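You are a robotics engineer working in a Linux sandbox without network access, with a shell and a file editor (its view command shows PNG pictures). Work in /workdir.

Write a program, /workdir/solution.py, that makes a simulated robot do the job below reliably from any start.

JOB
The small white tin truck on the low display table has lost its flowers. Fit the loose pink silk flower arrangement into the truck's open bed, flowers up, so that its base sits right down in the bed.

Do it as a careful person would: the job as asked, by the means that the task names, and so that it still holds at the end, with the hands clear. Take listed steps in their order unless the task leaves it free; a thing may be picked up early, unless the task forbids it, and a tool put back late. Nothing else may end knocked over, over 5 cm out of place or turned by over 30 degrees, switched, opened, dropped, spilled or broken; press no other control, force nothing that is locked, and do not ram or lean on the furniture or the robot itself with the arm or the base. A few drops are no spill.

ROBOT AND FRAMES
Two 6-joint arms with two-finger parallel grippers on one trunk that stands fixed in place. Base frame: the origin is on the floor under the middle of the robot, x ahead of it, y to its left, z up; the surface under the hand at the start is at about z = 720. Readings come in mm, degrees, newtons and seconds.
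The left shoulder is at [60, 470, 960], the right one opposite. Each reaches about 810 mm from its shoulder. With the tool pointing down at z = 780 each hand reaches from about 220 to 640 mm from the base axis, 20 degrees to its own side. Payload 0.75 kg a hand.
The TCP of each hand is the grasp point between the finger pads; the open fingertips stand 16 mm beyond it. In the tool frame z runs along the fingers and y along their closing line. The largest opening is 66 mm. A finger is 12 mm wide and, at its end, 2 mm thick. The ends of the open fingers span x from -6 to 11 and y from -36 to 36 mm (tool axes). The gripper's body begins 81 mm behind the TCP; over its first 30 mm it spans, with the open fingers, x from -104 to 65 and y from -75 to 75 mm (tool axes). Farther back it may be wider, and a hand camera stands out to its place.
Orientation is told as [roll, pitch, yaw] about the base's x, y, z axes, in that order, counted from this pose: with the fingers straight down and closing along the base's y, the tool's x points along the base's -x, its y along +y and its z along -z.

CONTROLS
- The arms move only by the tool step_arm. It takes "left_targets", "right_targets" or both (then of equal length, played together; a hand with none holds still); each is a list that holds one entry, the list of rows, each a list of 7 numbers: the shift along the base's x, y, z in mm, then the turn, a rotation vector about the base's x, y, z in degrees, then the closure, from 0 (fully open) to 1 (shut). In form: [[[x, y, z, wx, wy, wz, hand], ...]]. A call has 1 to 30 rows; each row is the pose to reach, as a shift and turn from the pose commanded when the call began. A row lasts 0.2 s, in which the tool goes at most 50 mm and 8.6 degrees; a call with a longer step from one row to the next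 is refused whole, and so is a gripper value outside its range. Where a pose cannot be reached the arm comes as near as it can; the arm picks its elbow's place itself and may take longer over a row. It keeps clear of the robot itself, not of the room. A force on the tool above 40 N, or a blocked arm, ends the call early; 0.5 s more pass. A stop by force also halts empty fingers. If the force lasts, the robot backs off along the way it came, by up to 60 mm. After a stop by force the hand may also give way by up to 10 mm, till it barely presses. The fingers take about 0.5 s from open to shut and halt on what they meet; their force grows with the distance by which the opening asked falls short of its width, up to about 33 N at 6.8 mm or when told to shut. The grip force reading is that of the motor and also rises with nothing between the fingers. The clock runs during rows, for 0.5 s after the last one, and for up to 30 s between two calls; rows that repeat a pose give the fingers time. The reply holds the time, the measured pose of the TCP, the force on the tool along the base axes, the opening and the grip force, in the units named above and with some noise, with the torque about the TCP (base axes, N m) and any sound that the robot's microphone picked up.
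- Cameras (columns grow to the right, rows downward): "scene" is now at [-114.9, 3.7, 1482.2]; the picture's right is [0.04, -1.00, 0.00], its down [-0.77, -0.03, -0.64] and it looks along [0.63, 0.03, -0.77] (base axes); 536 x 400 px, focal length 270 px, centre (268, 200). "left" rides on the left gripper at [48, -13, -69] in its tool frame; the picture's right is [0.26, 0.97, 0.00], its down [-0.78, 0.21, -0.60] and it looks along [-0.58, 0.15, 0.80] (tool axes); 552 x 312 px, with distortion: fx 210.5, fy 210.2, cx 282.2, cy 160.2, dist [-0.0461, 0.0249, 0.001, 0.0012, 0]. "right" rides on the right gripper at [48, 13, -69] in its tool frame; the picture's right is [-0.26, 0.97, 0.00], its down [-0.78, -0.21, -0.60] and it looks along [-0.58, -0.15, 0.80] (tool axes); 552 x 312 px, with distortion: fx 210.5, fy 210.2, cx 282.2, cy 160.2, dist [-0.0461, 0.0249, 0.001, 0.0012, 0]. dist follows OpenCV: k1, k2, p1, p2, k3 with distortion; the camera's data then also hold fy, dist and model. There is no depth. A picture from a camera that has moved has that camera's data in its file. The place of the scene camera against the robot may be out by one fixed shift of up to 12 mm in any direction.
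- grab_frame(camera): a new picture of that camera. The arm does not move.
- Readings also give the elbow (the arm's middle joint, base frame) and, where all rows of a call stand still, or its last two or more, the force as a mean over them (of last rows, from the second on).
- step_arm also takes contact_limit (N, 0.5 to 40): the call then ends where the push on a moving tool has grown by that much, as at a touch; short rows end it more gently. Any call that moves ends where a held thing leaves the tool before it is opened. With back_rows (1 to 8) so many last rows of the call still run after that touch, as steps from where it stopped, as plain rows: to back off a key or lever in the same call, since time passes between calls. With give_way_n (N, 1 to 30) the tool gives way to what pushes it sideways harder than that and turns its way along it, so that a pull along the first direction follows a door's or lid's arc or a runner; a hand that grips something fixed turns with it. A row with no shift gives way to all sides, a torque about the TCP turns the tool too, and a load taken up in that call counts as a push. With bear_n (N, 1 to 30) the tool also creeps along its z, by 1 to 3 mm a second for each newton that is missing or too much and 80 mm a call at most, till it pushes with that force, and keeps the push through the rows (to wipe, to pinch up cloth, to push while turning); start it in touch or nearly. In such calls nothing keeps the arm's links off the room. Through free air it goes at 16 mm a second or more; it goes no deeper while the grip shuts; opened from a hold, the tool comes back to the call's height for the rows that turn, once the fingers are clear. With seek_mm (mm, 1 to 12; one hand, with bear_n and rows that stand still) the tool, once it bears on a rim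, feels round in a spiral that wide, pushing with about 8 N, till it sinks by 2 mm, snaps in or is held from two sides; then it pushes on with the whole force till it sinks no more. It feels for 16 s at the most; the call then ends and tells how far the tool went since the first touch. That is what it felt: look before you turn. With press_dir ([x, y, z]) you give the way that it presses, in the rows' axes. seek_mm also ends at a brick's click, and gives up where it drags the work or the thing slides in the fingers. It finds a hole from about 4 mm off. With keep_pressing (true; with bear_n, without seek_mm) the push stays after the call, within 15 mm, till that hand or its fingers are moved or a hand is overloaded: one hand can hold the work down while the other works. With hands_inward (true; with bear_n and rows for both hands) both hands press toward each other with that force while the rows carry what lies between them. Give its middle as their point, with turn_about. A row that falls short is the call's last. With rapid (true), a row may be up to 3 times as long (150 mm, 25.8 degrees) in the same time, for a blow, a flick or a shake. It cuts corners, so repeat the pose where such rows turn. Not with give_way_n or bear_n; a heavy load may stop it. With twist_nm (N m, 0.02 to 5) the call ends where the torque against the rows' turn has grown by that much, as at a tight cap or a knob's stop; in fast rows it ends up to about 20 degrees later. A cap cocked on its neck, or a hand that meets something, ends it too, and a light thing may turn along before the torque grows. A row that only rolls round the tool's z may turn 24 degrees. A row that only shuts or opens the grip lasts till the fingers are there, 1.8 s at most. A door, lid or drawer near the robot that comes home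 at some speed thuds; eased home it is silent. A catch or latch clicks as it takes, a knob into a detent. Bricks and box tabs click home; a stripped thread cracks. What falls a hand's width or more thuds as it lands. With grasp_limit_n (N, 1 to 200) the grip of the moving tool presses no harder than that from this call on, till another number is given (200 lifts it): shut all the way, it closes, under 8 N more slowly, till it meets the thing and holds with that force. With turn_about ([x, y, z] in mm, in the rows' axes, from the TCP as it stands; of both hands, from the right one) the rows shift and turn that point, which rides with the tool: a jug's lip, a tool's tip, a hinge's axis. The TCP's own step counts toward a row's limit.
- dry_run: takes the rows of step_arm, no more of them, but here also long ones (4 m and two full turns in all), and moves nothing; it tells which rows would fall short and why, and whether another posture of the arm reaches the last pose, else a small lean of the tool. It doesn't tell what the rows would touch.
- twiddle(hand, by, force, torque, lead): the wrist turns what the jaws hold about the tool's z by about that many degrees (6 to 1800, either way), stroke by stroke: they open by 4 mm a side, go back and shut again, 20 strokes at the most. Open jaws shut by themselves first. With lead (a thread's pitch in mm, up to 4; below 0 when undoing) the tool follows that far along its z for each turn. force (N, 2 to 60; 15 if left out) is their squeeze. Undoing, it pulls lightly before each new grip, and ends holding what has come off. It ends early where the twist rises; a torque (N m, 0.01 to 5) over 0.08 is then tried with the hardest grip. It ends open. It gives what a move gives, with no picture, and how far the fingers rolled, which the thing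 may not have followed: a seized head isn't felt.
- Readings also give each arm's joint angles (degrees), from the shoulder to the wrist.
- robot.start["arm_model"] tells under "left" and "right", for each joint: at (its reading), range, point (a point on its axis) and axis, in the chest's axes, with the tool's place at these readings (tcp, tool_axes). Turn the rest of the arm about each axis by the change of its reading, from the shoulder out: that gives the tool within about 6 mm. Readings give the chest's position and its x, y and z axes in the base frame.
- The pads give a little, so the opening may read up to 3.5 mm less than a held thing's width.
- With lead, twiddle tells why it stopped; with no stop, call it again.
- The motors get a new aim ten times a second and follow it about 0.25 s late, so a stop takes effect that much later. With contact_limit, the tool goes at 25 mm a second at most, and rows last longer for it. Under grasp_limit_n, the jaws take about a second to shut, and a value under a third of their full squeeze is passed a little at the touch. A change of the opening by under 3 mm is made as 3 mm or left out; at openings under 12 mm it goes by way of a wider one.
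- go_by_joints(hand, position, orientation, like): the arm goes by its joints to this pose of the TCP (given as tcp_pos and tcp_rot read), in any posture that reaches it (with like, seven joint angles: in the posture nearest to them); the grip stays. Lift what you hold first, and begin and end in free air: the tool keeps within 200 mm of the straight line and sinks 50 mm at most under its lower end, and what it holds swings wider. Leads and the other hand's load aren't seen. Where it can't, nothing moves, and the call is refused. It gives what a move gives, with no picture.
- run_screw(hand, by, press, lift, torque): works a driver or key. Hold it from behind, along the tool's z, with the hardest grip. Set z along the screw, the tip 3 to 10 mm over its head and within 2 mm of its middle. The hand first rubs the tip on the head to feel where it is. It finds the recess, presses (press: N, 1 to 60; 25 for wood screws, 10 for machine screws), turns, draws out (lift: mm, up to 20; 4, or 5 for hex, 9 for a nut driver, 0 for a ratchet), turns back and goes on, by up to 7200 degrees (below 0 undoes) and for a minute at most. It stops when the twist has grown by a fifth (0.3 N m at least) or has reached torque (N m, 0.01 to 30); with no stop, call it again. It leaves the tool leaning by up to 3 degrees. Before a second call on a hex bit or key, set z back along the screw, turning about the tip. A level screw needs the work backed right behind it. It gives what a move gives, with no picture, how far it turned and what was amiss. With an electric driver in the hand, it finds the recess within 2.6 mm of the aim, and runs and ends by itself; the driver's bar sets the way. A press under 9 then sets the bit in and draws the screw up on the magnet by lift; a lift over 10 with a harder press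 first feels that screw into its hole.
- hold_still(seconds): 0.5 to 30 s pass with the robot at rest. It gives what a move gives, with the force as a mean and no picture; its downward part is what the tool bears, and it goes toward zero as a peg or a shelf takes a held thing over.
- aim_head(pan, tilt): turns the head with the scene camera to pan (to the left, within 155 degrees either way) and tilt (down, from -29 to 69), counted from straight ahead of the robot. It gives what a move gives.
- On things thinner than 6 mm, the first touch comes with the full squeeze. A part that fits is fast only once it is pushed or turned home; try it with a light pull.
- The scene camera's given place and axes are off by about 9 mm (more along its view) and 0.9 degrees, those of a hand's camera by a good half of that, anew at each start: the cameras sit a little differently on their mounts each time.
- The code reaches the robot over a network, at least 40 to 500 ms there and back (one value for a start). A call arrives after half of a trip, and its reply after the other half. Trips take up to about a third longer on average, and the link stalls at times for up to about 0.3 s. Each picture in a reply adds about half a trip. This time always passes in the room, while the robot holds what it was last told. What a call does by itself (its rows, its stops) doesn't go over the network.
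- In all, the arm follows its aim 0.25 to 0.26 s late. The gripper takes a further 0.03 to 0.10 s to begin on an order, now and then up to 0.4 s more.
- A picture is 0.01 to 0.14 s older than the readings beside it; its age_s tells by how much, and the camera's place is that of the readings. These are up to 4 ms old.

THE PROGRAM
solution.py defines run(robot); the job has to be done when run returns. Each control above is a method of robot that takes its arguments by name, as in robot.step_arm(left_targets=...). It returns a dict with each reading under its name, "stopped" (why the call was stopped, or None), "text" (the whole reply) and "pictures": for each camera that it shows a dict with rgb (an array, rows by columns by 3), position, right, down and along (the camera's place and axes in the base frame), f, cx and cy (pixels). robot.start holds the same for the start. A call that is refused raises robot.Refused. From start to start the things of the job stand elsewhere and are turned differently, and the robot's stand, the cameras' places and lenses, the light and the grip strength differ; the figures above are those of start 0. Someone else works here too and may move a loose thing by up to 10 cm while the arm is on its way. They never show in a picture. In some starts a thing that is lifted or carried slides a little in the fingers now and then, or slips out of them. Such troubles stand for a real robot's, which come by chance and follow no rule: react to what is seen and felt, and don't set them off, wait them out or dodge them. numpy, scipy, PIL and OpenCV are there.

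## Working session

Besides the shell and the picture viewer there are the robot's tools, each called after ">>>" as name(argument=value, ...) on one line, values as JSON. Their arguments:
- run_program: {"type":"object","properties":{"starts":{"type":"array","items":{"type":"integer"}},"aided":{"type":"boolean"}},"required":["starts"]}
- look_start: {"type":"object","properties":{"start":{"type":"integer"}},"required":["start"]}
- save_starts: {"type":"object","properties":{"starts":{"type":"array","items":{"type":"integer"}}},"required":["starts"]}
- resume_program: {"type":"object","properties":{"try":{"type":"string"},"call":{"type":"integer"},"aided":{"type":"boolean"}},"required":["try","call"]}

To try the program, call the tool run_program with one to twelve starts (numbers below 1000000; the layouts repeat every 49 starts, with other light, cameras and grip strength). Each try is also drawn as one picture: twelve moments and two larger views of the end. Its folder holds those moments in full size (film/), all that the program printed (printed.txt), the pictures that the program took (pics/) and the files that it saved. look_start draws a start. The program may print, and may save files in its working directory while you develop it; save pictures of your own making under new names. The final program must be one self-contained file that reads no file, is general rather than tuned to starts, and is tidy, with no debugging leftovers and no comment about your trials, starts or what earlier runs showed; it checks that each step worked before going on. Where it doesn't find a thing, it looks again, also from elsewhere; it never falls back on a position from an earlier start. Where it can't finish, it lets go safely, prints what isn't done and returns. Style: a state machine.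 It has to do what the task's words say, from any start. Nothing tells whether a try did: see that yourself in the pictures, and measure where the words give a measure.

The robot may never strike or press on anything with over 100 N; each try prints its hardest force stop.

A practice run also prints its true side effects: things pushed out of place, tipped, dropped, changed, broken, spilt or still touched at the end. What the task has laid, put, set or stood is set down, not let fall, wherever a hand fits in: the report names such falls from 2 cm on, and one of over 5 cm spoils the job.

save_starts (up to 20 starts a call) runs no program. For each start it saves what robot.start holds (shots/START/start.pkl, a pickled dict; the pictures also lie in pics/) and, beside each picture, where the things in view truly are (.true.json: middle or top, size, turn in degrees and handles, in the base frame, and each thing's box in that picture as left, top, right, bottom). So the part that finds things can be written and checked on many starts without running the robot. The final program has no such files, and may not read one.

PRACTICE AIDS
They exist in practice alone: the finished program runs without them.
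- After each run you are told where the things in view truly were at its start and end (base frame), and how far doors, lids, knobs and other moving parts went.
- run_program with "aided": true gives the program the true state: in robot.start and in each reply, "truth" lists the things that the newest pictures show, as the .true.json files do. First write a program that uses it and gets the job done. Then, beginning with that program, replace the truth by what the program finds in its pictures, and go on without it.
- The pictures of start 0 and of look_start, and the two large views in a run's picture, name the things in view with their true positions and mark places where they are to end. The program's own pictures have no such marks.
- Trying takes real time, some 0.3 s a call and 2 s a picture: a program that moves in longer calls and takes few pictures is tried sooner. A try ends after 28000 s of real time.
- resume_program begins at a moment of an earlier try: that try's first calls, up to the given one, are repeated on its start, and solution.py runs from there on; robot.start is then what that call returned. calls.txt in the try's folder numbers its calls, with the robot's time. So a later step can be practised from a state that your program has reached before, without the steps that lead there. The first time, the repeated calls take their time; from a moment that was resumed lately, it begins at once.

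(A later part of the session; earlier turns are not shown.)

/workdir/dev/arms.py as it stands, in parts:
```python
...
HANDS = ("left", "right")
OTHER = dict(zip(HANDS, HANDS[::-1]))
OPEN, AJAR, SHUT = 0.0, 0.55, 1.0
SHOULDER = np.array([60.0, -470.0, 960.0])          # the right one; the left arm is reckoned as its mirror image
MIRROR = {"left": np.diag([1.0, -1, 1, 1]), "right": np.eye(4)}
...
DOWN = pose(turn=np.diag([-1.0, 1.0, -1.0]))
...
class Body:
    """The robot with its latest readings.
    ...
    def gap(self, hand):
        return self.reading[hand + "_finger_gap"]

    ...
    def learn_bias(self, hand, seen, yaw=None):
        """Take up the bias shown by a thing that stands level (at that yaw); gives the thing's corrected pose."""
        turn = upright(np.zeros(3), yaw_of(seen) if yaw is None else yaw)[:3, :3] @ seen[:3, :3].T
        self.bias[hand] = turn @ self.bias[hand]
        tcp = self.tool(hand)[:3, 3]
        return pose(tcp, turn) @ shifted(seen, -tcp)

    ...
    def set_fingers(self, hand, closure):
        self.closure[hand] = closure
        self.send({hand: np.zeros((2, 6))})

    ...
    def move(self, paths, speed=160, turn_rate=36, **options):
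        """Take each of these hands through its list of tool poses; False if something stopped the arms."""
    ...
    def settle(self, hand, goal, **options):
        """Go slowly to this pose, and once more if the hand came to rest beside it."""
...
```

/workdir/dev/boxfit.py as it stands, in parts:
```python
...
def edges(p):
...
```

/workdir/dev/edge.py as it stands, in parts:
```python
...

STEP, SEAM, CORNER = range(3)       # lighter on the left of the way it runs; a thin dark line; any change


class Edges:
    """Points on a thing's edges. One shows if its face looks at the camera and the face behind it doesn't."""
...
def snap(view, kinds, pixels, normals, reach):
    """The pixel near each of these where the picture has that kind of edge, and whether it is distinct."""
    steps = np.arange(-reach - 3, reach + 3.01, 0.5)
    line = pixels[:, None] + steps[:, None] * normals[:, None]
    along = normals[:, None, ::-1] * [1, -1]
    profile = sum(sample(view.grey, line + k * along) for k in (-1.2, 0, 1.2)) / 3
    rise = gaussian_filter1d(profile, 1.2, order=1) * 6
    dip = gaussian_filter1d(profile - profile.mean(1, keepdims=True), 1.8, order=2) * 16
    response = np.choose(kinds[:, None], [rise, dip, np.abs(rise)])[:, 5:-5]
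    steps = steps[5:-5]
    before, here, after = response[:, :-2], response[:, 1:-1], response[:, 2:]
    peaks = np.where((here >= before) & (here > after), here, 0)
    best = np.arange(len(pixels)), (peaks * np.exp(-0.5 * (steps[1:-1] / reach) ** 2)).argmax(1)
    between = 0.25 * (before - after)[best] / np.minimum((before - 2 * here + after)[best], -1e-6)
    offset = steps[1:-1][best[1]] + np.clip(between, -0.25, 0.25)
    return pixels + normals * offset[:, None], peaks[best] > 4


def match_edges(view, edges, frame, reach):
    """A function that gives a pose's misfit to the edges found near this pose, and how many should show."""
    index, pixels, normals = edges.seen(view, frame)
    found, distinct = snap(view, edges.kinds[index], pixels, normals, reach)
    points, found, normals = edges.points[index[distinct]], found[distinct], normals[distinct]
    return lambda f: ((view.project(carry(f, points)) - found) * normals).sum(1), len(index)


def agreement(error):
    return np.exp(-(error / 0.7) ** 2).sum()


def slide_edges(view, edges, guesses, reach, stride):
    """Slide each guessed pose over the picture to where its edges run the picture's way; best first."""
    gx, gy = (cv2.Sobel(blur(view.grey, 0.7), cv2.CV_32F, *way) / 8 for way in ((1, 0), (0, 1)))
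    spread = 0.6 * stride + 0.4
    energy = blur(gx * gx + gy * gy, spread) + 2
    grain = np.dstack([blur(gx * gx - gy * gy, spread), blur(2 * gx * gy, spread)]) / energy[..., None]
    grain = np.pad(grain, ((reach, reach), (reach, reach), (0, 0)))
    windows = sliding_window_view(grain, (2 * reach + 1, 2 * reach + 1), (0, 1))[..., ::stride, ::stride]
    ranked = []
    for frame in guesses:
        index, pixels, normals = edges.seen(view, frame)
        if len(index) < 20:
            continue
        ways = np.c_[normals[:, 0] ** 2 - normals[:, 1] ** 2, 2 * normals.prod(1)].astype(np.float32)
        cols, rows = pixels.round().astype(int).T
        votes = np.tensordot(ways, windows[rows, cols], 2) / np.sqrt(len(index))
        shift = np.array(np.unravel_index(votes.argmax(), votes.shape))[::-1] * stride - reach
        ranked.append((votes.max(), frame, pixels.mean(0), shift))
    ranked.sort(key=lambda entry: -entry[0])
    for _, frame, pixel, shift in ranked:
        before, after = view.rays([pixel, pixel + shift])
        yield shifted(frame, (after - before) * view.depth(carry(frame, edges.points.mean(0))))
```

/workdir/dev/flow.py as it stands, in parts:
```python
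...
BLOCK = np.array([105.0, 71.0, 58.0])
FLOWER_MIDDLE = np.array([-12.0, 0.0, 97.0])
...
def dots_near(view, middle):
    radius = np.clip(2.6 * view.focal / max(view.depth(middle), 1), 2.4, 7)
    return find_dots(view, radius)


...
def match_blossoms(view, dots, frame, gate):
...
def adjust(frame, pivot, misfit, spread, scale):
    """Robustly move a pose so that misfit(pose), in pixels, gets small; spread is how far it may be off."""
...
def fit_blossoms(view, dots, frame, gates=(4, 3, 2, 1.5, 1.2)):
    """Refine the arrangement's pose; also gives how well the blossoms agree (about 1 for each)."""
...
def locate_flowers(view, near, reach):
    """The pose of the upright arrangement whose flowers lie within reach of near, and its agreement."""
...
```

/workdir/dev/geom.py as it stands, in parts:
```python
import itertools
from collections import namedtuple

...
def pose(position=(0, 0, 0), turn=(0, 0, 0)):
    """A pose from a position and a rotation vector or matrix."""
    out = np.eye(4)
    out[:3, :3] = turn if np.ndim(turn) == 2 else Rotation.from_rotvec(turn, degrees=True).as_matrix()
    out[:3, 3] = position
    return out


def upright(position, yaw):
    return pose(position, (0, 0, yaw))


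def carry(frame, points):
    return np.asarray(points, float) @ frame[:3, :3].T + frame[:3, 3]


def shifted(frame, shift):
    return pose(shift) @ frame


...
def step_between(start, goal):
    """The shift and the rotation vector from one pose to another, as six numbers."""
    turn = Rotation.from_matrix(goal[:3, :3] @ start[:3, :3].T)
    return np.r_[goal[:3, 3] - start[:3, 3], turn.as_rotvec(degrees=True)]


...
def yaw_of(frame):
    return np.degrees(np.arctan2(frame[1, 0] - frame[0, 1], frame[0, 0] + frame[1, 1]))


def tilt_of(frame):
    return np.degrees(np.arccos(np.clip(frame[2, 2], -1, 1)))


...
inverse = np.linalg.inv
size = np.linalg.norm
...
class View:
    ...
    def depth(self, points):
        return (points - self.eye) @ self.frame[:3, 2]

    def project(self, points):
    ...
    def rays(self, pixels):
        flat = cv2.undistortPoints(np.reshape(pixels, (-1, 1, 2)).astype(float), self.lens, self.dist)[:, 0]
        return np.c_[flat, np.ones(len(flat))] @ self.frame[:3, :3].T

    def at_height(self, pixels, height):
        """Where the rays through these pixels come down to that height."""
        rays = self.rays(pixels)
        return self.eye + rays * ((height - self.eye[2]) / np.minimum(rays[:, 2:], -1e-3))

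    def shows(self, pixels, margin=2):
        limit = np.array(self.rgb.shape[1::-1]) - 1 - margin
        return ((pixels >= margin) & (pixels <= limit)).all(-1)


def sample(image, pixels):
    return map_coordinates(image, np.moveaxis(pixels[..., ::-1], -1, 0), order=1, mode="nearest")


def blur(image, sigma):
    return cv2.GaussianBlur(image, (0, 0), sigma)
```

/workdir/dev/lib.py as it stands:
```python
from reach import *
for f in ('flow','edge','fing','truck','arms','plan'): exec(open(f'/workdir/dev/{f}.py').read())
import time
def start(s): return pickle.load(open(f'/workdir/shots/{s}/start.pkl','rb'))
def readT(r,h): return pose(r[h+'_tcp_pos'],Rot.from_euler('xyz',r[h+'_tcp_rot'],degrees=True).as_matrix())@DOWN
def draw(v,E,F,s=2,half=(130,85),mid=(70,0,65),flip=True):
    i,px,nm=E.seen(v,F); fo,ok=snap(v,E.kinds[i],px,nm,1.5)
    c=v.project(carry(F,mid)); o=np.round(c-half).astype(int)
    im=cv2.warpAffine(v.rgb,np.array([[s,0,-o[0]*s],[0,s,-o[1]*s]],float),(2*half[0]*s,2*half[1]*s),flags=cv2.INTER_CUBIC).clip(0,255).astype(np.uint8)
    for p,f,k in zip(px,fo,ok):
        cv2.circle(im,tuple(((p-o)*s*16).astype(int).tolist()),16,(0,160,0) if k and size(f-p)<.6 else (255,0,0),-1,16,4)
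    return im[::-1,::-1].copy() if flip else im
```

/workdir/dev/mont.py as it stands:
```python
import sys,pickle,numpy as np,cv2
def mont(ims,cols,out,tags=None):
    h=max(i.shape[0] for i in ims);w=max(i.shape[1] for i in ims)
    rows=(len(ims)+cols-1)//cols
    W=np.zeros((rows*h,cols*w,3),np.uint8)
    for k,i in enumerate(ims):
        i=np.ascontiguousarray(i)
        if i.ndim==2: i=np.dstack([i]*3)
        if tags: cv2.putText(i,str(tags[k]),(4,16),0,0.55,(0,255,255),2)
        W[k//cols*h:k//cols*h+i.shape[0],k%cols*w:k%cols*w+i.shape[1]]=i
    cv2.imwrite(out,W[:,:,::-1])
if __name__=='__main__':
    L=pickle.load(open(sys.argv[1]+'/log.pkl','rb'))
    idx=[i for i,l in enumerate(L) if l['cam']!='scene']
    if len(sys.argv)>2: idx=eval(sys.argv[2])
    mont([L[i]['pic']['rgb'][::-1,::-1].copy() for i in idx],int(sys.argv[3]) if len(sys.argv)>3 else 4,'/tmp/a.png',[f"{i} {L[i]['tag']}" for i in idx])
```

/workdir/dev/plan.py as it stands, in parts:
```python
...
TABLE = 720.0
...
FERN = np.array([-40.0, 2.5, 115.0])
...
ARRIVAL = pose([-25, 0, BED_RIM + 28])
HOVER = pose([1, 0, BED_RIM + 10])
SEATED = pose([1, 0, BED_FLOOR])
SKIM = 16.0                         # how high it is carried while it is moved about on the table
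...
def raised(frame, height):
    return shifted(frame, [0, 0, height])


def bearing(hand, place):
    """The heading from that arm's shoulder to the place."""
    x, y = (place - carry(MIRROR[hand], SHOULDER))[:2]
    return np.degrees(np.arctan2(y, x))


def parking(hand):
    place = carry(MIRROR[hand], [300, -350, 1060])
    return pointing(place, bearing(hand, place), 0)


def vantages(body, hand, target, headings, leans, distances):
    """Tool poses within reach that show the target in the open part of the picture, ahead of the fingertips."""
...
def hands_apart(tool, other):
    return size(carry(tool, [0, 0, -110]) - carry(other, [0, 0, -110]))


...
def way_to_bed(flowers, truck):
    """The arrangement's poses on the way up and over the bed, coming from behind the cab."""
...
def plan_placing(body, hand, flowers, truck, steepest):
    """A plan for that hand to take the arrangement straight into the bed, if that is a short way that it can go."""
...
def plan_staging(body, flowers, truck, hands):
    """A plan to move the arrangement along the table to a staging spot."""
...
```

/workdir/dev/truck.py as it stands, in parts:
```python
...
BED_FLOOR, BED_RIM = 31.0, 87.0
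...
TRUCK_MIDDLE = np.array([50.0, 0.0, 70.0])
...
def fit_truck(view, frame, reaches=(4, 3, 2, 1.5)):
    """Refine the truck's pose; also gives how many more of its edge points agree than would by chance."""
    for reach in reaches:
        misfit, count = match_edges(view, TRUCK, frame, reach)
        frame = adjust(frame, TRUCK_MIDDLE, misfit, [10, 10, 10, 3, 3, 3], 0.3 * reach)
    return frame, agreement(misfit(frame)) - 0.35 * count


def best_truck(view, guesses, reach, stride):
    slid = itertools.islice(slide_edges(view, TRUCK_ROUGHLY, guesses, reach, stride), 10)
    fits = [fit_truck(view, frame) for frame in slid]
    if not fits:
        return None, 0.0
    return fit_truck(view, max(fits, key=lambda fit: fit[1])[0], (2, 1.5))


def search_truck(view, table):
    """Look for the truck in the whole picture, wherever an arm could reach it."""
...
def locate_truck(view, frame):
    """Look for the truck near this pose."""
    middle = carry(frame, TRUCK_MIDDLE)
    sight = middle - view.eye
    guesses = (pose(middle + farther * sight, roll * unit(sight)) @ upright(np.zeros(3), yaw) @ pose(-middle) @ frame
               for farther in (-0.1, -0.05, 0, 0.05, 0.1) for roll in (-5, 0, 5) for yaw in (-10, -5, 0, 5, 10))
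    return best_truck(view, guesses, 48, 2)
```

```bash
cd /workdir; python3 - <<'E'
s=open('dev/edge.py').read()
s=s.replace('''STEP, SEAM, CORNER = range(3)       # lighter on the left of the way it runs; a thin dark line; any change
''','''# Kinds of edge: lighter on the left of the way it runs; a thin dark line; any change; much darker on the right.
STEP, SEAM, CORNER, OUTLINE = range(4)
''')
s=s.replace('''    response = np.choose(kinds[:, None], [rise, dip, np.abs(rise)])[:, 5:-5]
''','''    stark = np.roll(profile, 4, axis=1) < 0.6 * np.roll(profile, -4, axis=1)
    response = np.choose(kinds[:, None], [rise, dip, np.abs(rise), rise * stark])[:, 5:-5]
''')
a=s.index('def slide_edges')
s=s[:a]+'''def slide_edges(view, edges, guesses, reach, stride):
    """Slide each guessed pose over the picture to where its edges run the picture's way; best first."""
    spread = 0.6 * stride + 0.4
    outlines = (edges.kinds == OUTLINE).all()
    if outlines:
        light = 1 / (1 + (0.4 * np.percentile(view.grey, 80) / (view.rgb[..., 0] + 1)) ** 4)
        field = np.dstack(slopes(light, 1.5 * spread))
    else:
        gx, gy = slopes(view.grey, 0.7)
        field = blur(np.dstack([gx * gx - gy * gy, 2 * gx * gy]), spread) / (blur(gx * gx + gy * gy, spread) + 2)[..., None]
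    field = np.pad(field, ((reach, reach), (reach, reach), (0, 0))).astype(np.float32)
    windows = sliding_window_view(field, (2 * reach + 1, 2 * reach + 1), (0, 1))[..., ::stride, ::stride]
    ranked = []
    for frame in guesses:
        index, pixels, normals = edges.seen(view, frame)
        if len(index) < 20:
            continue
        ways = normals if outlines else np.c_[normals[:, 0] ** 2 - normals[:, 1] ** 2, 2 * normals.prod(1)]
        cols, rows = pixels.round().astype(int).T
        votes = np.tensordot(ways.astype(np.float32), windows[rows, cols], 2) / np.sqrt(len(index))
        shift = np.array(np.unravel_index(votes.argmax(), votes.shape))[::-1] * stride - reach
        ranked.append((votes.max(), frame, pixels.mean(0), shift))
    ranked.sort(key=lambda entry: -entry[0])
    for _, frame, pixel, shift in ranked:
        before, after = view.rays([pixel, pixel + shift])
        yield shifted(frame, (after - before) * view.depth(carry(frame, edges.points.mean(0))))
'''
open('dev/edge.py','w').write(s)
open('dev/geom.py','a').write('''

def slopes(image, sigma):
    return [cv2.Sobel(blur(image, sigma), cv2.CV_32F, *way) / 8 for way in ((1, 0), (0, 1))]
''')
open('dev/flow.py','a').write('''

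def search_flowers(view, table):
    """The place within the arms' reach where the picture is most densely pink, if there is one."""
    white = np.median(view.rgb[view.grey >= np.percentile(view.grey, 85)], axis=0)
    red, green, blue = np.moveaxis(np.log(blur(view.rgb, 0.8) / white + 0.05), -1, 0)
    pink = (red - green > 0.13) & (red - green < 0.55) & (green - blue < 0.7 * (red - green)) & (red > -1.6)
    places = np.moveaxis(np.mgrid[150:750:6, -750:750:6, :1], 0, -1)[:, :, 0] + [0, 0, table + 90]
    pixels = view.project(places)
    density = blur(sample(pink.astype(np.float32), pixels) * view.shows(pixels) * (view.depth(places) > 30), 6)
    density[size(places[..., :2], axis=2) > 750] = 0
    return places.reshape(-1, 3)[density.argmax()] if density.max() > 0.38 else None
''')
E
cat > dev/block.py <<'E'


# ---------------------------------------------------------------- the arrangement's block, seen from the side

def block_outline(half_length, half_width):
    """Each side's bottom edge, and its upright edges where the next side is turned away."""
    chains = []
    for quarter in range(4):
        side = upright(np.zeros(3), 90 * quarter)
        out, half = (half_width, half_length) if quarter % 2 else (half_length, half_width)
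        face, left = side[:3, 0], side[:3, 1]
        chains += [(OUTLINE, face, (0, 0, -1), carry(side, [(out, half - 5, 0), (out, 5 - half, 0)])),
                   (OUTLINE, face, -left, carry(side, [(out, -half, 4), (out, -half, 40)])),
                   (OUTLINE, face, left, carry(side, [(out, half, 40), (out, half, 4)]))]
    return Edges(chains, 3)


BLOCK_OUTLINE = block_outline(52.4, 34.9)


def fit_block(view, dots, frame, reaches=(4, 3, 2, 1.5)):
    """Refine the arrangement's pose by its outline and blossoms; also gives the share of the outline that agrees."""
    for reach in reaches:
        outline_misfit, count = match_edges(view, BLOCK_OUTLINE, frame, reach)
        places, pixels = match_blossoms(view, dots, frame, reach)
        misfit = lambda f: np.r_[outline_misfit(f), (view.project(carry(f, places)) - pixels).ravel()]
        frame = adjust(frame, BLOCK / [np.inf, np.inf, 2], misfit, [10, 10, 10, 4, 4, 4], 0.3 * reach)
    return frame, agreement(outline_misfit(frame)) / max(count, 40)


def locate_block(view, frame):
    """Look for the hanging arrangement near this pose; it may have swung about its fern."""
    dots = dots_near(view, carry(frame, FLOWER_MIDDLE))
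    sight = frame[:3, 3] - view.eye
    guesses = (shifted(frame @ pose(FERN, (roll, pitch, 0)) @ pose(-FERN), farther * sight)
               for farther in (-0.06, 0, 0.06) for roll in (-4, 0, 4) for pitch in (-4, 0, 4, 8, 13))
    fits = [fit_block(view, dots, guess)
            for guess in itertools.islice(slide_edges(view, BLOCK_OUTLINE, guesses, 36, 2), 3)]
    return max(fits, key=lambda fit: fit[1], default=(None, 0.0))
E
cat > dev/job.py <<'E'


# ---------------------------------------------------------------- the job

BED_MIDDLE = np.array([0.0, 0.0, BED_RIM + 10])
BLOCK_CORNERS = np.array([(x, y, 0) for x in (-0.5, 0.5) for y in (-0.5, 0.5)]) * BLOCK
GOOD_TRUCK, GOOD_BLOSSOMS, GOOD_OUTLINE = 42, 6.0, 0.45         # scores from which a fit is believed
LEAST_HOLD = 4.0                    # the fingers stay at least this far apart while they hold the fern


class Stuck(Exception):
    """The job can't go on."""


class Job:
    """A state machine: each state is a method that returns the next one."""

    def __init__(self, robot):
        self.body = Body(robot)
        self.visits = Counter()
        self.truck = None           # the truck's pose as the scene camera has it
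        self.truck_for = {}         # the same as each arm's own readings have it
        self.spot = None            # roughly where the flowers were last seen
        self.hand = None            # the hand that is at work
        self.flowers = None         # the arrangement's pose as that hand last saw it
        self.plan = None
        self.grip = None            # the tool's pose in the frame of the arrangement that it holds
        self.watch = None           # the pose from which the other hand's camera watches the bed

    def run(self):
        state = self.survey
        while state:
            self.visits[state.__name__] += 1
            print(state.__name__)
            if self.visits[state.__name__] > 16:
                raise Stuck(f"the step '{state.__name__}' keeps failing")
            state = state()

    # ------------------------------------------------------------ helpers

    def park(self, *hands):
        for hand in hands:
            self.body.closure[hand] = OPEN
        self.body.move({hand: [parking(hand)] for hand in hands}, speed=200)

    def go_and_look(self, hand, tool):
        self.body.closure[hand] = OPEN
        self.body.move({hand: [tool]}, speed=200)
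        return self.body.look(hand)

    def overviews(self):
        """Pictures of the table, from ever more places."""
        yield self.body.look("scene")
        for pan in (0, 30, -30):
            self.body.robot.aim_head(pan=pan, tilt=50)
            yield self.body.look("scene")
        for hand in HANDS:
            yield self.go_and_look(hand, parking(hand) @ pose(turn=(0, -15, 0)))

    def close_views(self, hand, target, leans, distances):
        """Pictures of the target by that hand's camera, from up to three sides."""
        for swing in (0, 30, -30):
            heading = bearing(hand, target) + swing
            for tool in itertools.islice(vantages(self.body, hand, target, [heading], leans, distances), 1):
                yield self.go_and_look(hand, tool)

    def see_flowers(self, view, near, expected=None):
        """Take the standing arrangement's pose from this picture; False if it isn't found."""
        frame, score = (None, 0) if expected is None else fit_blossoms(view, dots_near(view, near), expected)
        if score < GOOD_BLOSSOMS + 2:
            frame, score = max((frame, score), locate_flowers(view, near, 120), key=lambda fit: fit[1])
        print("  flowers", round(score, 1))
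        if score < GOOD_BLOSSOMS:
            return False
        self.flowers = self.body.learn_bias(self.hand, frame)
        self.spot = carry(self.flowers, FLOWER_MIDDLE)
        print("  at", self.flowers[:3, 3].round(1), round(yaw_of(self.flowers), 1), round(tilt_of(frame), 1))
        return True

    def holding(self):
        return self.body.gap(self.hand) >= LEAST_HOLD

    def held(self):
        """The pose of the arrangement that the hand holds."""
        return self.body.tool(self.hand) @ inverse(self.grip)

    def let_go(self):
        """Free the fern and rise straight off it."""
        self.spot = carry(self.held(), FLOWER_MIDDLE)
        self.body.set_fingers(self.hand, AJAR)
        self.body.move({self.hand: [raised(self.body.tool(self.hand), 55)]}, speed=80)
        self.body.set_fingers(self.hand, OPEN)

    def plan_watch(self):
        """Where the other hand watches the bed from, and where it waits till the flowers are out of its way."""
        other, grip = OTHER[self.hand], self.plan.grip
        truck = self.truck_for[other]
        side = 1 if other == "right" else -1
        headings = [yaw_of(truck) + side * angle for angle in (62, 72, 52, 82, 42, 32)]
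        for watch in vantages(self.body, other, carry(truck, BED_MIDDLE), headings, (45, 38, 52), (290, 330, 380)):
            if min(hands_apart(watch, truck @ stop @ grip) for stop in (ARRIVAL, SEATED)) < 225:
                continue
            shoulder = carry(MIRROR[other], SHOULDER)
            for swing in range(0, 61, 5):
                standby = upright(shoulder, -side * swing) @ shifted(watch, -shoulder)
                if min(hands_apart(standby, stop @ grip) for stop in (self.flowers, *self.plan.path)) > 250:
                    return watch, standby
        raise Stuck("the other hand finds no place to watch the bed from")

    def observe(self):
        """The held arrangement's pose in the truck's frame as the other hand sees it; None if it doesn't."""
        other = OTHER[self.hand]
        view = self.body.look(other)
        truck, score = track_truck(view, self.truck_for[other])
        print("  truck", round(score))
        if score < GOOD_TRUCK:
            return None
        self.truck_for[other] = self.body.learn_bias(other, truck, yaw_of(self.truck))
        expected = inverse(self.truck_for[self.hand]) @ self.held()
        flowers, score = locate_block(view, truck @ expected)
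        if flowers is not None:
            print("  block", round(score, 2), step_between(np.eye(4), inverse(truck) @ flowers).round(1),
                  "expected", step_between(np.eye(4), expected).round(1), "gap", self.body.gap(self.hand))
        if score < GOOD_OUTLINE:
            return None
        seen, tool = inverse(truck) @ flowers, self.body.tool(self.hand)
        held = pose(tool[:3, 3], (self.truck_for[self.hand] @ seen)[:3, :3]) @ pose(-self.grip[:3, 3])
        self.grip, self.truck_for[self.hand] = inverse(held) @ tool, held @ inverse(seen)
        return seen

    # ------------------------------------------------------------ states

    def survey(self):
        """With the hands out of the way, find the truck and the flowers."""
        self.park(*HANDS)
        self.spot = None
        for view in self.overviews():
            if self.truck is None:
                truck, score = search_truck(view, TABLE)
                if score >= GOOD_TRUCK:
                    middle = view.at_height(view.project(carry(truck, TRUCK_MIDDLE)), TABLE + TRUCK_MIDDLE[2])[0]
                    self.truck = upright(middle, yaw_of(truck)) @ pose(-TRUCK_MIDDLE)
            if self.spot is None:
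                self.spot = search_flowers(view, TABLE)
            if self.truck is not None and self.spot is not None:
                self.hand = max(HANDS, key=lambda hand: -size(self.spot - carry(MIRROR[hand], SHOULDER)))
                return self.look if self.truck_for else self.sight_truck
        raise Stuck("the truck wasn't found" if self.truck is None else "the flowers weren't found")

    def sight_truck(self):
        """Let each hand see where the truck stands by its own readings."""
        for hand in (OTHER[self.hand], self.hand):
            for view in self.close_views(hand, carry(self.truck, BED_MIDDLE), (25, 35, 45), (320, 380, 440)):
                truck, score = locate_truck(view, self.truck)
                print("  truck", round(score))
                if score >= GOOD_TRUCK:
                    self.truck_for[hand] = self.body.learn_bias(hand, truck, yaw_of(self.truck))
                    print("  at", self.truck_for[hand][:3, 3].round(1), self.truck[:3, 3].round(1),
                          Rotation.from_matrix(self.body.bias[hand]).as_rotvec(degrees=True).round(1))
                    break
            else:
                self.truck, self.truck_for = None, {}
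                return self.survey
            if hand != self.hand:
                self.park(hand)
        return self.look

    def look(self):
        """Find the arrangement's pose from above."""
        for view in self.close_views(self.hand, self.spot, (0, 12, 24, 36), (200, 240)):
            if self.see_flowers(view, self.spot):
                return self.choose
        return self.survey

    def choose(self):
        """Plan to take the arrangement into the bed, or else to a spot from where that can be done."""
        body, hand, other = self.body, self.hand, OTHER[self.hand]
        truck = self.truck_for[hand]
        self.plan = (plan_placing(body, hand, self.flowers, truck, steepest=40)
                     or plan_placing(body, other, self.flowers, truck, steepest=27)
                     or plan_staging(body, self.flowers, truck, (hand, other)))
        if self.plan is None:
            raise Stuck("no hand can reach the arrangement's fern")
        print("  plan", self.plan.hand, self.plan.into_bed, round(yaw_of(self.plan.grip @ DOWN)),
              round(tilt_of(self.plan.grip @ DOWN)), self.plan.path[-1][:3, 3].round())
        if self.plan.hand != hand:
            self.spot = carry(self.truck_for[other] @ inverse(truck), self.spot)
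            self.park(hand)
            self.hand = other
            return self.look
        if self.plan.into_bed:
            self.watch, standby = self.plan_watch()
            body.move({other: [standby]}, speed=200)
        return self.approach

    def approach(self):
        """Come down over the fern, looking again on the way."""
        planned = self.flowers
        for height in (55, 30):
            self.body.move({self.hand: [raised(self.flowers @ self.plan.grip, height)]})
            if not self.see_flowers(self.body.look(self.hand), self.spot, self.flowers) and height == 55:
                return self.look
            moved = step_between(planned, self.flowers)
            if size(moved[:3]) > 30 or abs(moved[5]) > 12:
                return self.choose
        return self.grasp

    def grasp(self):
        """Put the fingers down on both sides of the fern and shut them."""
        body, hand = self.body, self.hand
        self.grip = self.plan.grip
        goal = self.flowers @ self.grip
        body.closure[hand] = AJAR
        body.settle(hand, raised(goal, 28))
        body.settle(hand, goal, contact_limit=14)
        print("  off", step_between(goal, body.tool(hand)).round(1), body.reading["stopped"])
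        if size((goal - body.tool(hand))[:3, 3]) < 8:
            body.set_fingers(hand, SHUT)
            self.grip = inverse(self.flowers) @ body.tool(hand)
            print("  gap", body.gap(hand))
            if LEAST_HOLD <= body.gap(hand) < 16:
                return self.lift_over_bed if self.plan.into_bed else self.stage
        self.let_go()
        return self.look

    def stage(self):
        """Move the arrangement just over the table to the planned spot and set it down."""
        body, hand = self.body, self.hand
        height = self.flowers[2, 3] - self.plan.path[0][2, 3]
        stops = [self.flowers] + [raised(stop, height) for stop in self.plan.path[1:]]
        body.move({hand: [raised(stop, SKIM) @ self.grip for stop in stops]})
        print("  off", step_between(stops[-1], self.held()).round(1), body.reading["stopped"], body.gap(hand))
        if self.holding():
            resting = self.held()
            body.settle(hand, raised(resting, self.flowers[2, 3] + 1 - resting[2, 3]) @ self.grip, contact_limit=10)
        self.let_go()
        return self.look

    def lift_over_bed(self):
        """Carry the arrangement over the bed while the other hand comes in to watch."""
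        path = way_to_bed(self.flowers, self.truck_for[self.hand])
        self.body.move({self.hand: [stop @ self.grip for stop in path], OTHER[self.hand]: [self.watch]})
        print("  stop", self.body.reading["stopped"], self.body.gap(self.hand))
        return self.align

    def align(self):
        """Bring the block level and square just over the bed's opening."""
        if not self.holding():
            return self.recover
        seen = self.observe()
        if seen is None:
            return self.align
        off = carry(seen, BLOCK_CORNERS) - carry(HOVER, BLOCK_CORNERS)
        if (np.abs(off).max(0) < [3.0, 2.0, 7.0]).all():
            return self.lower
        self.body.move({self.hand: [self.truck_for[self.hand] @ HOVER @ self.grip]}, speed=50, turn_rate=15)
        return self.align

    def lower(self):
        """Lower the block into the bed till it stands on the floor."""
        body, hand = self.body, self.hand
        body.move({hand: [raised(self.held(), -28) @ self.grip]}, speed=40, contact_limit=12)
        print("  stop", body.reading["stopped"], body.gap(hand), body.reading[hand + "_ft_force"])
        body.look(hand), body.look(OTHER[hand])
        drop = (self.truck_for[hand] @ SEATED - self.held())[2, 3]
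        body.move({hand: [raised(self.held(), drop - 1) @ self.grip]}, speed=40, contact_limit=12)
        print("  stop", body.reading["stopped"], body.gap(hand), body.reading[hand + "_ft_force"])
        body.look(hand), body.look(OTHER[hand])
        self.let_go()
        body.look(hand), body.look(OTHER[hand])
        self.park(*HANDS)
        return None

    def recover(self):
        self.body.look(OTHER[self.hand])
        self.let_go()
        self.park(*HANDS)
        return None


def run(robot):
    try:
        Job(robot).run()
    except Stuck as reason:
        print("Not done:", reason)
E
cat >> dev/truck.py <<'E'


def track_truck(view, frame):
    """Like locate_truck, but quick where the truck is nearly where it is expected."""
    fit = fit_truck(view, frame, (3, 2, 1.5))
    if fit[1] < 70:
        fit = max(fit, best_truck(view, [frame], 30, 2), key=lambda fit: fit[1])
    return fit if fit[1] >= 70 else max(fit, locate_truck(view, frame), key=lambda fit: fit[1])
E
cat > dev/spy.py <<'E'


import pickle as _pickle, time as _time
_run = run
_LOG = []
_look = Body.look
def _tr(truth):
    out = {}
    for t in truth or []:
        if 'flower arr' in t['name']: out['F'] = t
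        if t['name'].endswith('truck bed'): out['B'] = t
        if t['name'] == 'small tin truck': out['T'] = t
    return out
class _Robot:
    def __init__(s, r): s.r = r; s.start = r.start; s.Refused = r.Refused; s.last = r.start
    def __getattr__(s, name):
        def call(**kw):
            s.last = getattr(s.r, name)(**kw)
            if s.last.get('stopped'): print('   [stopped: %s]' % s.last['stopped'][:150])
            return s.last
        return call
def _spy_look(self, camera):
    v = _look(self, camera); r = self.robot.last; t = _tr(r.get('truth'))
    _LOG.append(dict(tag=_STATE[0], cam=camera, pic=r['pictures'][camera], frame=v.frame, truth=t, job=_snapshot(), time=self.reading.get('time_s'),
                     read={k: x for k, x in self.reading.items() if k not in ('pictures', 'text', 'arm_model', 'truth')}))
    msg = ''
    if 'F' in t:
        f = t['F']; msg = 'F %s %s tilt %s' % (f['centre'], f['yaw'], f['tilt'])
        if 'B' in t: msg += ' rel %s %s' % (carry(inverse(upright([*t['B']['top'][:2], 720], t['B']['yaw'])), f['centre']).round() - [3.5, 0, 73], f['yaw'] - t['B']['yaw'])
    print('   #%d %s t=%.0f %s' % (len(_LOG) - 1, camera, self.reading.get('time_s', 0), msg))
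    return v
Body.look = _spy_look
_STATE = ['']; _JOB = []
_init = Job.__init__
def _spy_init(self, robot): _init(self, robot); _JOB.append(self)
Job.__init__ = _spy_init
def _snapshot():
    j = _JOB[-1]
    return dict(hand=j.hand, truck=j.truck, truck_for=dict(j.truck_for), flowers=j.flowers, grip=j.grip, spot=j.spot,
                tools={h: j.body.tool(h) for h in HANDS}, bias=dict(j.body.bias), mount=dict(j.body.mount))
_print = print
def print(*a, **k):
    if len(a) == 1 and isinstance(a[0], str) and a[0].isidentifier(): _STATE[0] = a[0]; _print(a[0], end=' '); return
    _print(*a, **k)
def run(robot):
    np.set_printoptions(suppress=True, linewidth=200)
    try: _run(_Robot(robot))
    finally: _pickle.dump(_LOG, open('log.pkl', 'wb'))
E
sed -i 's/from collections import namedtuple/from collections import Counter, namedtuple/' dev/geom.py
sed -i "s/for f in ('flow','edge','fing','truck','arms','plan')/for f in ('flow','edge','fing','truck','arms','plan','block','job')/" dev/lib.py
cat > dev/build.sh <<'E'
cd /workdir/dev; cat geom.py flow.py edge.py block.py truck.py fing.py arms.py plan.py job.py $1 > ../solution.py; python3 -c "import runpy;runpy.run_path('../solution.py')"
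E
sh dev/build.sh spy.py
```

```text
(no output)
```

>>> run_program(starts=[4], aided=true)

```text
start 4: the program ran to its end; ended at 197 s after 122 calls; force stops 0; side effects: truck was pushed out of place; posy is still touched; picture: runs/018_start4/film.png
truly, at the start (base frame, mm): small silk flower arrangement middle [412.0, -213.0, 793.0], turned -19.0 degrees; third top-shelf truck bed top [467.0, 50.0, 751.0], turned 0.0 degrees; third top-shelf truck rear wheels middle [458.0, 50.0, 747.0], turned to 0.0 degrees (shut 0.0, open 360.0); small tin truck middle [555.0, 50.0, 804.0], turned 0.0 degrees; boxwood sprig middle [747.0, -227.0, 740.0], turned 0.0 degrees
truly, at the end (base frame, mm): small silk flower arrangement middle [529.0, 59.0, 896.0], turned -3.0 degrees; third top-shelf truck bed top [528.0, 50.0, 751.0], turned 0.0 degrees; third top-shelf truck rear wheels middle [519.0, 50.0, 747.0], turned to 128.8 degrees (shut 0.0, open 360.0); small tin truck middle [616.0, 50.0, 804.0], turned 0.0 degrees; third top-shelf truck front wheels middle [706.0, 50.0, 747.0], turned to 128.8 degrees (shut 0.0, open 360.0); boxwood sprig middle [747.0, -227.0, 740.0], turned 0.0 degrees; jar candle middle [784.0, 330.0, 1004.0], turned -92.0 degrees; candle lid middle [774.0, 340.0, 849.0], turned -124.0 degrees; candle lid middle [784.0, 330.0, 1059.0], turned -92.0 degrees; jar candle middle [774.0, 340.0, 794.0], turned -124.0 degrees; navy ceramic pumpkin middle [578.0, 468.0, 814.0], turned -93.0 degrees
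truly, parts that move: third top-shelf truck rear wheels turns from 0 (shut) to 360 (open) degrees: 0 at the start, 0 to 128.8 on the way, 128.8 at the end; third top-shelf truck front wheels turns from 0 (shut) to 360 (open) degrees: 0 at the start, 0 to 128.8 on the way, 128.8 at the end
k 92
  block 0.97 [13.6  5.9 82.5  6.7 -3.6 -4.4] expected [ 1.7  4.  96.7  0.6 -0.   0. ] gap 6.7
align    #29 right t=172 F [457.0, 42.0, 897.0] 0.0 tilt 8 rel [-13.5  -8.  104. ] 0.0
  truck 75
  block 0.67 [  3.3  -7.8 109.2   3.2  -1.6  -1.1] expected [ 0.2  1.5 91.6  0.   0.1  0.8] gap 6.7
align    #30 right t=174 F [457.0, 55.0, 885.0] 2.0 tilt 5 rel [-13.5   5.   92. ] 2.0
  truck 72
  block 0.79 [-3.5 27.5 64.1  1.9  0.7  0.8] expected [ 0.7  2.7 96.5  0.2 -0.1  0.2] gap 6.7
align    #31 right t=176 F [459.0, 32.0, 917.0] 3.0 tilt 3 rel [-11.5 -18.  124. ] 3.0
  truck 86
  block 0.7 [-12.7 -17.  126.2   3.1   0.1   2.6] expected [-1.3  0.9 96.9  0.   0.4  0.3] gap 6.4
align    #32 right t=179 F [472.0, 53.0, 885.0] 1.0 tilt 0 rel [ 0.5  3.  92. ] 1.0
  truck 81
  block 0.99 [  0.7 -10.7  93.    3.4  -2.6  -3.6] expected [ 0.2  1.8 94.7  0.1  0.2  0.4] gap 6.4
align    #33 right t=181 F [475.0, 69.0, 887.0] 4.0 tilt 5 rel [ 0.5 19.  94. ] 4.0
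  truck 91
  block 0.57 [-22.6 -14.2 114.   -0.5   2.9   3.1] expected [ 0.4  0.3 96.1 -0.2  0.2  0.5] gap 6.4
align    #34 right t=183 F [498.0, 75.0, 884.0] 1.0 tilt 5 rel [-6.5 25.  91. ] 1.0
  truck 94
  block 0.54 [-11.6   7.8 100.9   0.7  -1.2   0.9] expected [  3.   -7.9 108.5  -1.6  -0.9  -0.4] gap 6.4
align    #35 right t=185 F [512.0, 71.0, 883.0] 0.0 tilt 5 rel [ 0.5 21.  90. ] 0.0
  truck 107
  block 0.77 [ 3.1 15.9 71.7  0.5  1.   1.4] expected [  2.9   2.6 101.4  -0.3  -0.2  -0. ] gap 6.4
align    #36 right t=187 F [509.0, 56.0, 902.0] -1.0 tilt 5 rel [ -1.5   6.  109. ] -1.0
  truck 104
  block 0.52 [ -9.5 -21.1 120.9  -5.2  -0.   -1.3] expected [ 0.2  0.5 91.3  0.1  0.7  0.2] gap 6.4
align    #37 right t=189 F [519.0, 72.0, 883.0] 0.0 tilt 1 rel [ 0.5 22.  90. ] 0.0
  truck 121
  block 0.6 [-1.8 15.8 95.1  1.7  0.7  1.1] expected [  1.4   0.8 101.2  -0.4  -0.3  -0.4] gap 6.4
align    #38 right t=191 F [522.0, 59.0, 884.0] -1.0 tilt 2 rel [-0.5  9.  91. ] -1.0
  truck 119
  block 0.81 [-2.   0.9 82.2 -0.6  0.3  0.2] expected [ 1.9  1.1 96.1  0.2 -0.1  0. ] gap 6.4
align    #39 right t=193 F [524.0, 57.0, 898.0] -1.0 tilt 2 rel [ -0.5   7.  105. ] -1.0
  truck 114
  block 0.51 [ -1.8   1.  107.9   0.2  -0.1  -0.3] expected [ 1.   0.1 95.5  0.2  0.2  0.1] gap 6.4
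align    #40 right t=195 F [527.0, 59.0, 887.0] -1.0 tilt 2 rel [-1.5  9.  94. ] -1.0
  truck 113
  block 0.8 [-3.1  2.7 81.9  0.9  1.7  2.1] expected [ 0.2  2.8 97.1  0.1  0.  -0.2] gap 6.4
align Not done: the step 'align' keeps failing
```

```bash
cd /workdir; head -75 runs/018_start4/printed.txt | cut -c1-170; python3 dev/mont.py runs/018_start4 "[1,2,3,23,25,26,27,28,32]" 3
```

```text
survey    #0 scene t=11 F [412.0, -213.0, 793.0] -19.0 tilt 0 rel [ -58.5 -263.     0. ] -19.0
sight_truck    #1 left t=16 F [412.0, -213.0, 793.0] -19.0 tilt 0 rel [ -58.5 -263.     0. ] -19.0
  truck 81
  at [459.2  43.6 724.7] [498.5  51.  720. ] [ 2.2  1.6 -2.2]
   #2 right t=22 F [412.0, -213.0, 793.0] -19.0 tilt 0 rel [ -58.5 -263.     0. ] -19.0
  truck 93
  at [464.7  51.7 720.6] [498.5  51.  720. ] [ 3.3  4.5 -4.8]
look    #3 right t=26 F [459.0, -192.0, 793.0] -20.0 tilt 0 rel [ -11.5 -242.     0. ] -20.0
  flowers 13.2
  at [ 453.9 -189.4  727. ] -19.7 1.8
choose   plan right False -21 10 [ 362. -127.  727.]
approach    #4 right t=32 F [459.0, -192.0, 793.0] -20.0 tilt 0 rel [ -11.5 -242.     0. ] -20.0
  flowers 10.3
  at [ 454.2 -184.8  727.3] -19.6 0.2
   #5 right t=34 F [459.0, -192.0, 793.0] -20.0 tilt 0 rel [ -11.5 -242.     0. ] -20.0
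  flowers 8.5
  at [ 454.3 -185.   727. ] -19.7 0.4
grasp    [stopped: stopped in row 1 (right hand): the force on the tool changed by as much as was asked; the commanded pose now lies on the row's line, as far along as t]
  off [-0.4  0.2 26.3  0.1  0.1  0.1] stopped in row 1 (right hand): the force on the tool changed by as much as was asked; the commanded pose now lies on the row's line,
look    #6 right t=46 F [459.0, -192.0, 793.0] -20.0 tilt 0 rel [ -11.5 -242.     0. ] -20.0
  flowers 12.6
  at [ 453.  -188.9  727. ] -20.5 0.4
choose   plan right False -21 10 [ 362. -127.  727.]
approach    #7 right t=52 F [459.0, -192.0, 793.0] -20.0 tilt 0 rel [ -11.5 -242.     0. ] -20.0
  flowers 8.0
  at [ 454.7 -184.4  727.8] -19.6 0.7
   #8 right t=54 F [459.0, -192.0, 793.0] -20.0 tilt 0 rel [ -11.5 -242.     0. ] -20.0
  flowers 7.8
  at [ 454.8 -184.1  726.4] -19.5 0.5
grasp    [stopped: stopped in row 1 (right hand): the force on the tool changed by as much as was asked; the commanded pose now lies on the row's line, as far along as t]
  off [ 1.8  2.  25.7  0.1 -0.2  0. ] stopped in row 1 (right hand): the force on the tool changed by as much as was asked; the commanded pose now lies on the row's line,
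look    #9 right t=66 F [459.0, -192.0, 793.0] -20.0 tilt 0 rel [ -11.5 -242.     0. ] -20.0
  flowers 13.0
  at [ 452.1 -188.3  726.6] -20.6 0.9
choose   plan right False -21 10 [ 362. -127.  727.]
approach    #10 right t=73 F [459.0, -192.0, 793.0] -20.0 tilt 0 rel [ -11.5 -242.     0. ] -20.0
  flowers 8.6
  at [ 454.8 -184.3  727.8] -19.7 1.2
   #11 right t=76 F [459.0, -192.0, 793.0] -20.0 tilt 0 rel [ -11.5 -242.     0. ] -20.0
  flowers 8.4
  at [ 454.9 -184.4  725.9] -19.3 0.5
grasp    [stopped: stopped in row 2 (right hand): the force on the tool changed by as much as was asked; the commanded pose now lies on the row's line, as far along as t]
  off [-0.5 -0.4  1.3 -0.  -0.4  0. ] stopped in row 2 (right hand): the force on the tool changed by as much as was asked; the commanded pose now lies on the row's line,
  gap 8.3
stage   off [-0.9 -2.6 13.  -0.5  0.2  0.1] None 8.3
look    #12 right t=96 F [361.0, -143.0, 793.0] -16.0 tilt 0 rel [-109.5 -193.     0. ] -16.0
  flowers 13.3
  at [ 356.4 -140.4  726.4] -16.0 1.8
choose   plan left True -21 27 [440.  52. 841.]
look    #13 left t=103 F [361.0, -143.0, 793.0] -16.0 tilt 0 rel [-109.5 -193.     0. ] -16.0
  flowers 7.1
  at [ 349.2 -144.1  727.4] -17.5 1.2
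choose   plan left True -21 27 [434.  44. 842.]
approach    #14 left t=110 F [361.0, -143.0, 793.0] -16.0 tilt 0 rel [-109.5 -193.     0. ] -16.0
  flowers 6.1
  at [ 347.3 -147.7  724. ] -19.1 0.2
   #15 left t=112 F [361.0, -143.0, 793.0] -16.0 tilt 0 rel [-109.5 -193.     0. ] -16.0
  flowers 5.8
grasp    [stopped: stopped in row 1 (left hand): the force on the tool changed by as much as was asked; the commanded pose now lies on the row's line, as far along as th]
  off [ 0.9 -2.6 24.2 -0.4 -0.1 -0.4] stopped in row 1 (left hand): the force on the tool changed by as much as was asked; the commanded pose now lies on the row's line, 
look    #16 left t=122 F [361.0, -143.0, 793.0] -16.0 tilt 0 rel [-109.5 -193.     0. ] -16.0
  flowers 8.0
  at [ 348.7 -144.6  728.5] -17.6 0.2
choose   plan left True -21 27 [434.  44. 844.]
approach    #17 left t=127 F [361.0, -143.0, 793.0] -16.0 tilt 0 rel [-109.5 -193.     0. ] -16.0
  flowers 5.9
look    #18 left t=130 F [361.0, -143.0, 793.0] -16.0 tilt 0 rel [-109.5 -193.     0. ] -16.0
  flowers 10.4
  at [ 348.8 -145.2  727.8] -17.5 0.4
choose   plan left True -21 27 [434.  44. 843.]
approach    #19 left t=134 F [361.0, -143.0, 793.0] -16.0 tilt 0 rel [-109.5 -193.     0. ] -16.0
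  flowers 5.4
look    #20 left t=137 F [361.0, -143.0, 793.0] -16.0 tilt 0 rel [-109.5 -193.     0. ] -16.0
  flowers 9.1
  at [ 349.1 -144.7  727.4] -17.6 0.3
```

View /tmp/a.png

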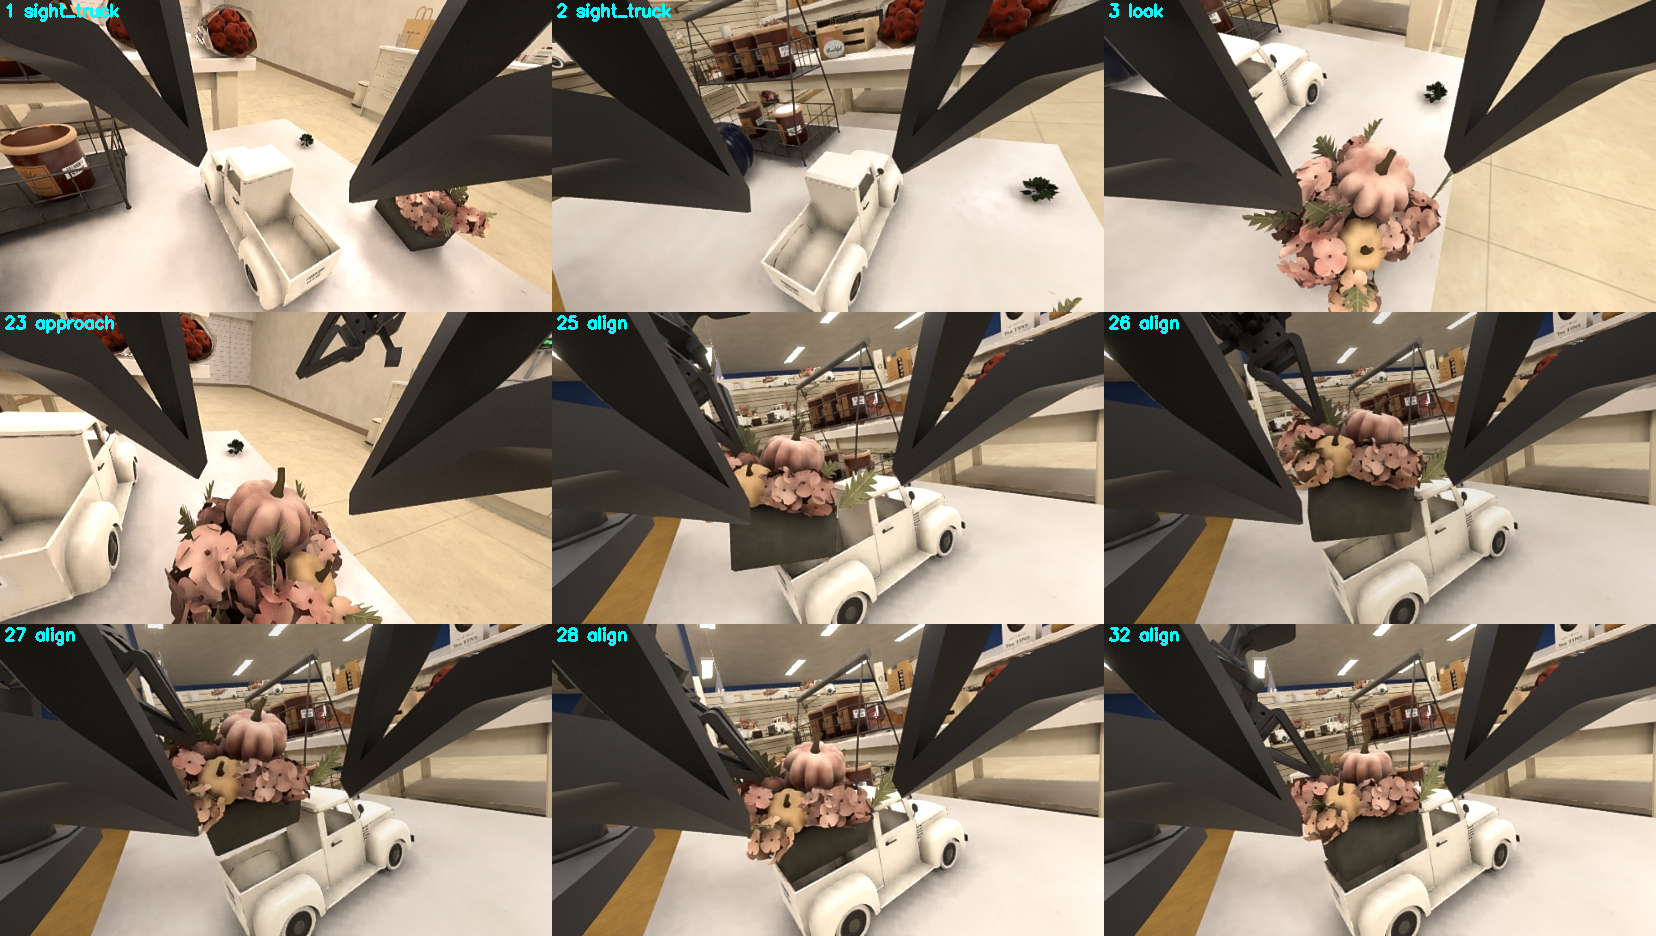

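```bash
cd /workdir; sed -n 76,108p runs/018_start4/printed.txt | cut -c1-170; grep -m1 "stopped:" runs/018_start4/printed.txt; grep -m1 "off.*stopped in" runs/018_start4/printed.txt
```

```text
choose   plan left True -21 27 [434.  44. 842.]
approach    #21 left t=142 F [361.0, -143.0, 793.0] -16.0 tilt 0 rel [-109.5 -193.     0. ] -16.0
  flowers 5.8
look    #22 left t=145 F [361.0, -143.0, 793.0] -16.0 tilt 0 rel [-109.5 -193.     0. ] -16.0
  flowers 10.8
  at [ 349.2 -144.7  727.6] -17.4 0.1
choose   plan left True -21 27 [434.  44. 843.]
approach    #23 left t=149 F [361.0, -143.0, 793.0] -16.0 tilt 0 rel [-109.5 -193.     0. ] -16.0
  flowers 6.6
  at [ 346.8 -146.6  725.2] -18.5 0.3
   #24 left t=151 F [361.0, -143.0, 793.0] -16.0 tilt 0 rel [-109.5 -193.     0. ] -16.0
  flowers 5.4
grasp   off [ 0.4  1.1 -0.6  0.1 -0.   0. ] None
  gap 7.0
lift_over_bed   stop None 6.7
align    #25 right t=160 F [437.0, 45.0, 894.0] -12.0 tilt 13 rel [-33.5  -5.  101. ] -12.0
  truck 82
  block 0.54 [-31.    9.5  73.8  -3.9  -1.   -1.7] expected [-26.2   0.5 112.3   0.2   0.2   0.3] gap 6.7
align    #26 right t=163 F [469.0, 31.0, 917.0] -9.0 tilt 15 rel [ -1.5 -19.  124. ] -9.0
  truck 90
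  block 0.72 [ -6.7 -19.2 111.1 -17.9  17.1  -3. ] expected [ 1.5  0.3 96.2 -0.  -0.   0.1] gap 6.7
align    #27 right t=167 F [456.0, 30.0, 928.0] -2.0 tilt 23 rel [-14.5 -20.  135. ] -2.0
  truck 104
  block 0.82 [ -9.5   7.4 133.5   9.    2.3   2.6] expected [ 0.3 -3.4 99.9 -0.4  0.  -0.7] gap 6.7
align    #28 right t=170 F [467.0, 36.0, 892.0] -5.0 tilt 15 rel [ -7.5 -14.   99. ] -5.0
  truck 92
  block 0.97 [13.6  5.9 82.5  6.7 -3.6 -4.4] expected [ 1.7  4.  96.7  0.6 -0.   0. ] gap 6.7
align    #29 right t=172 F [457.0, 42.0, 897.0] 0.0 tilt 8 rel [-13.5  -8.  104. ] 0.0
  truck 75
  block 0.67 [  3.3  -7.8 109.2   3.2  -1.6  -1.1] expected [ 0.2  1.5 91.6  0.   0.1  0.8] gap 6.7
align    #30 right t=174 F [457.0, 55.0, 885.0] 2.0 tilt 5 rel [-13.5   5.   92. ] 2.0
  truck 72
  block 0.79 [-3.5 27.5 64.1  1.9  0.7  0.8] expected [ 0.7  2.7 96.5  0.2 -0.1  0.2] gap 6.7
grasp    [stopped: stopped in row 1 (right hand): the force on the tool changed by as much as was asked; the commanded pose now lies on the row's line, as far along as t]
  off [-0.4  0.2 26.3  0.1  0.1  0.1] stopped in row 1 (right hand): the force on the tool changed by as much as was asked; the commanded pose now lies on the row's line, as far along as the tool got
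```

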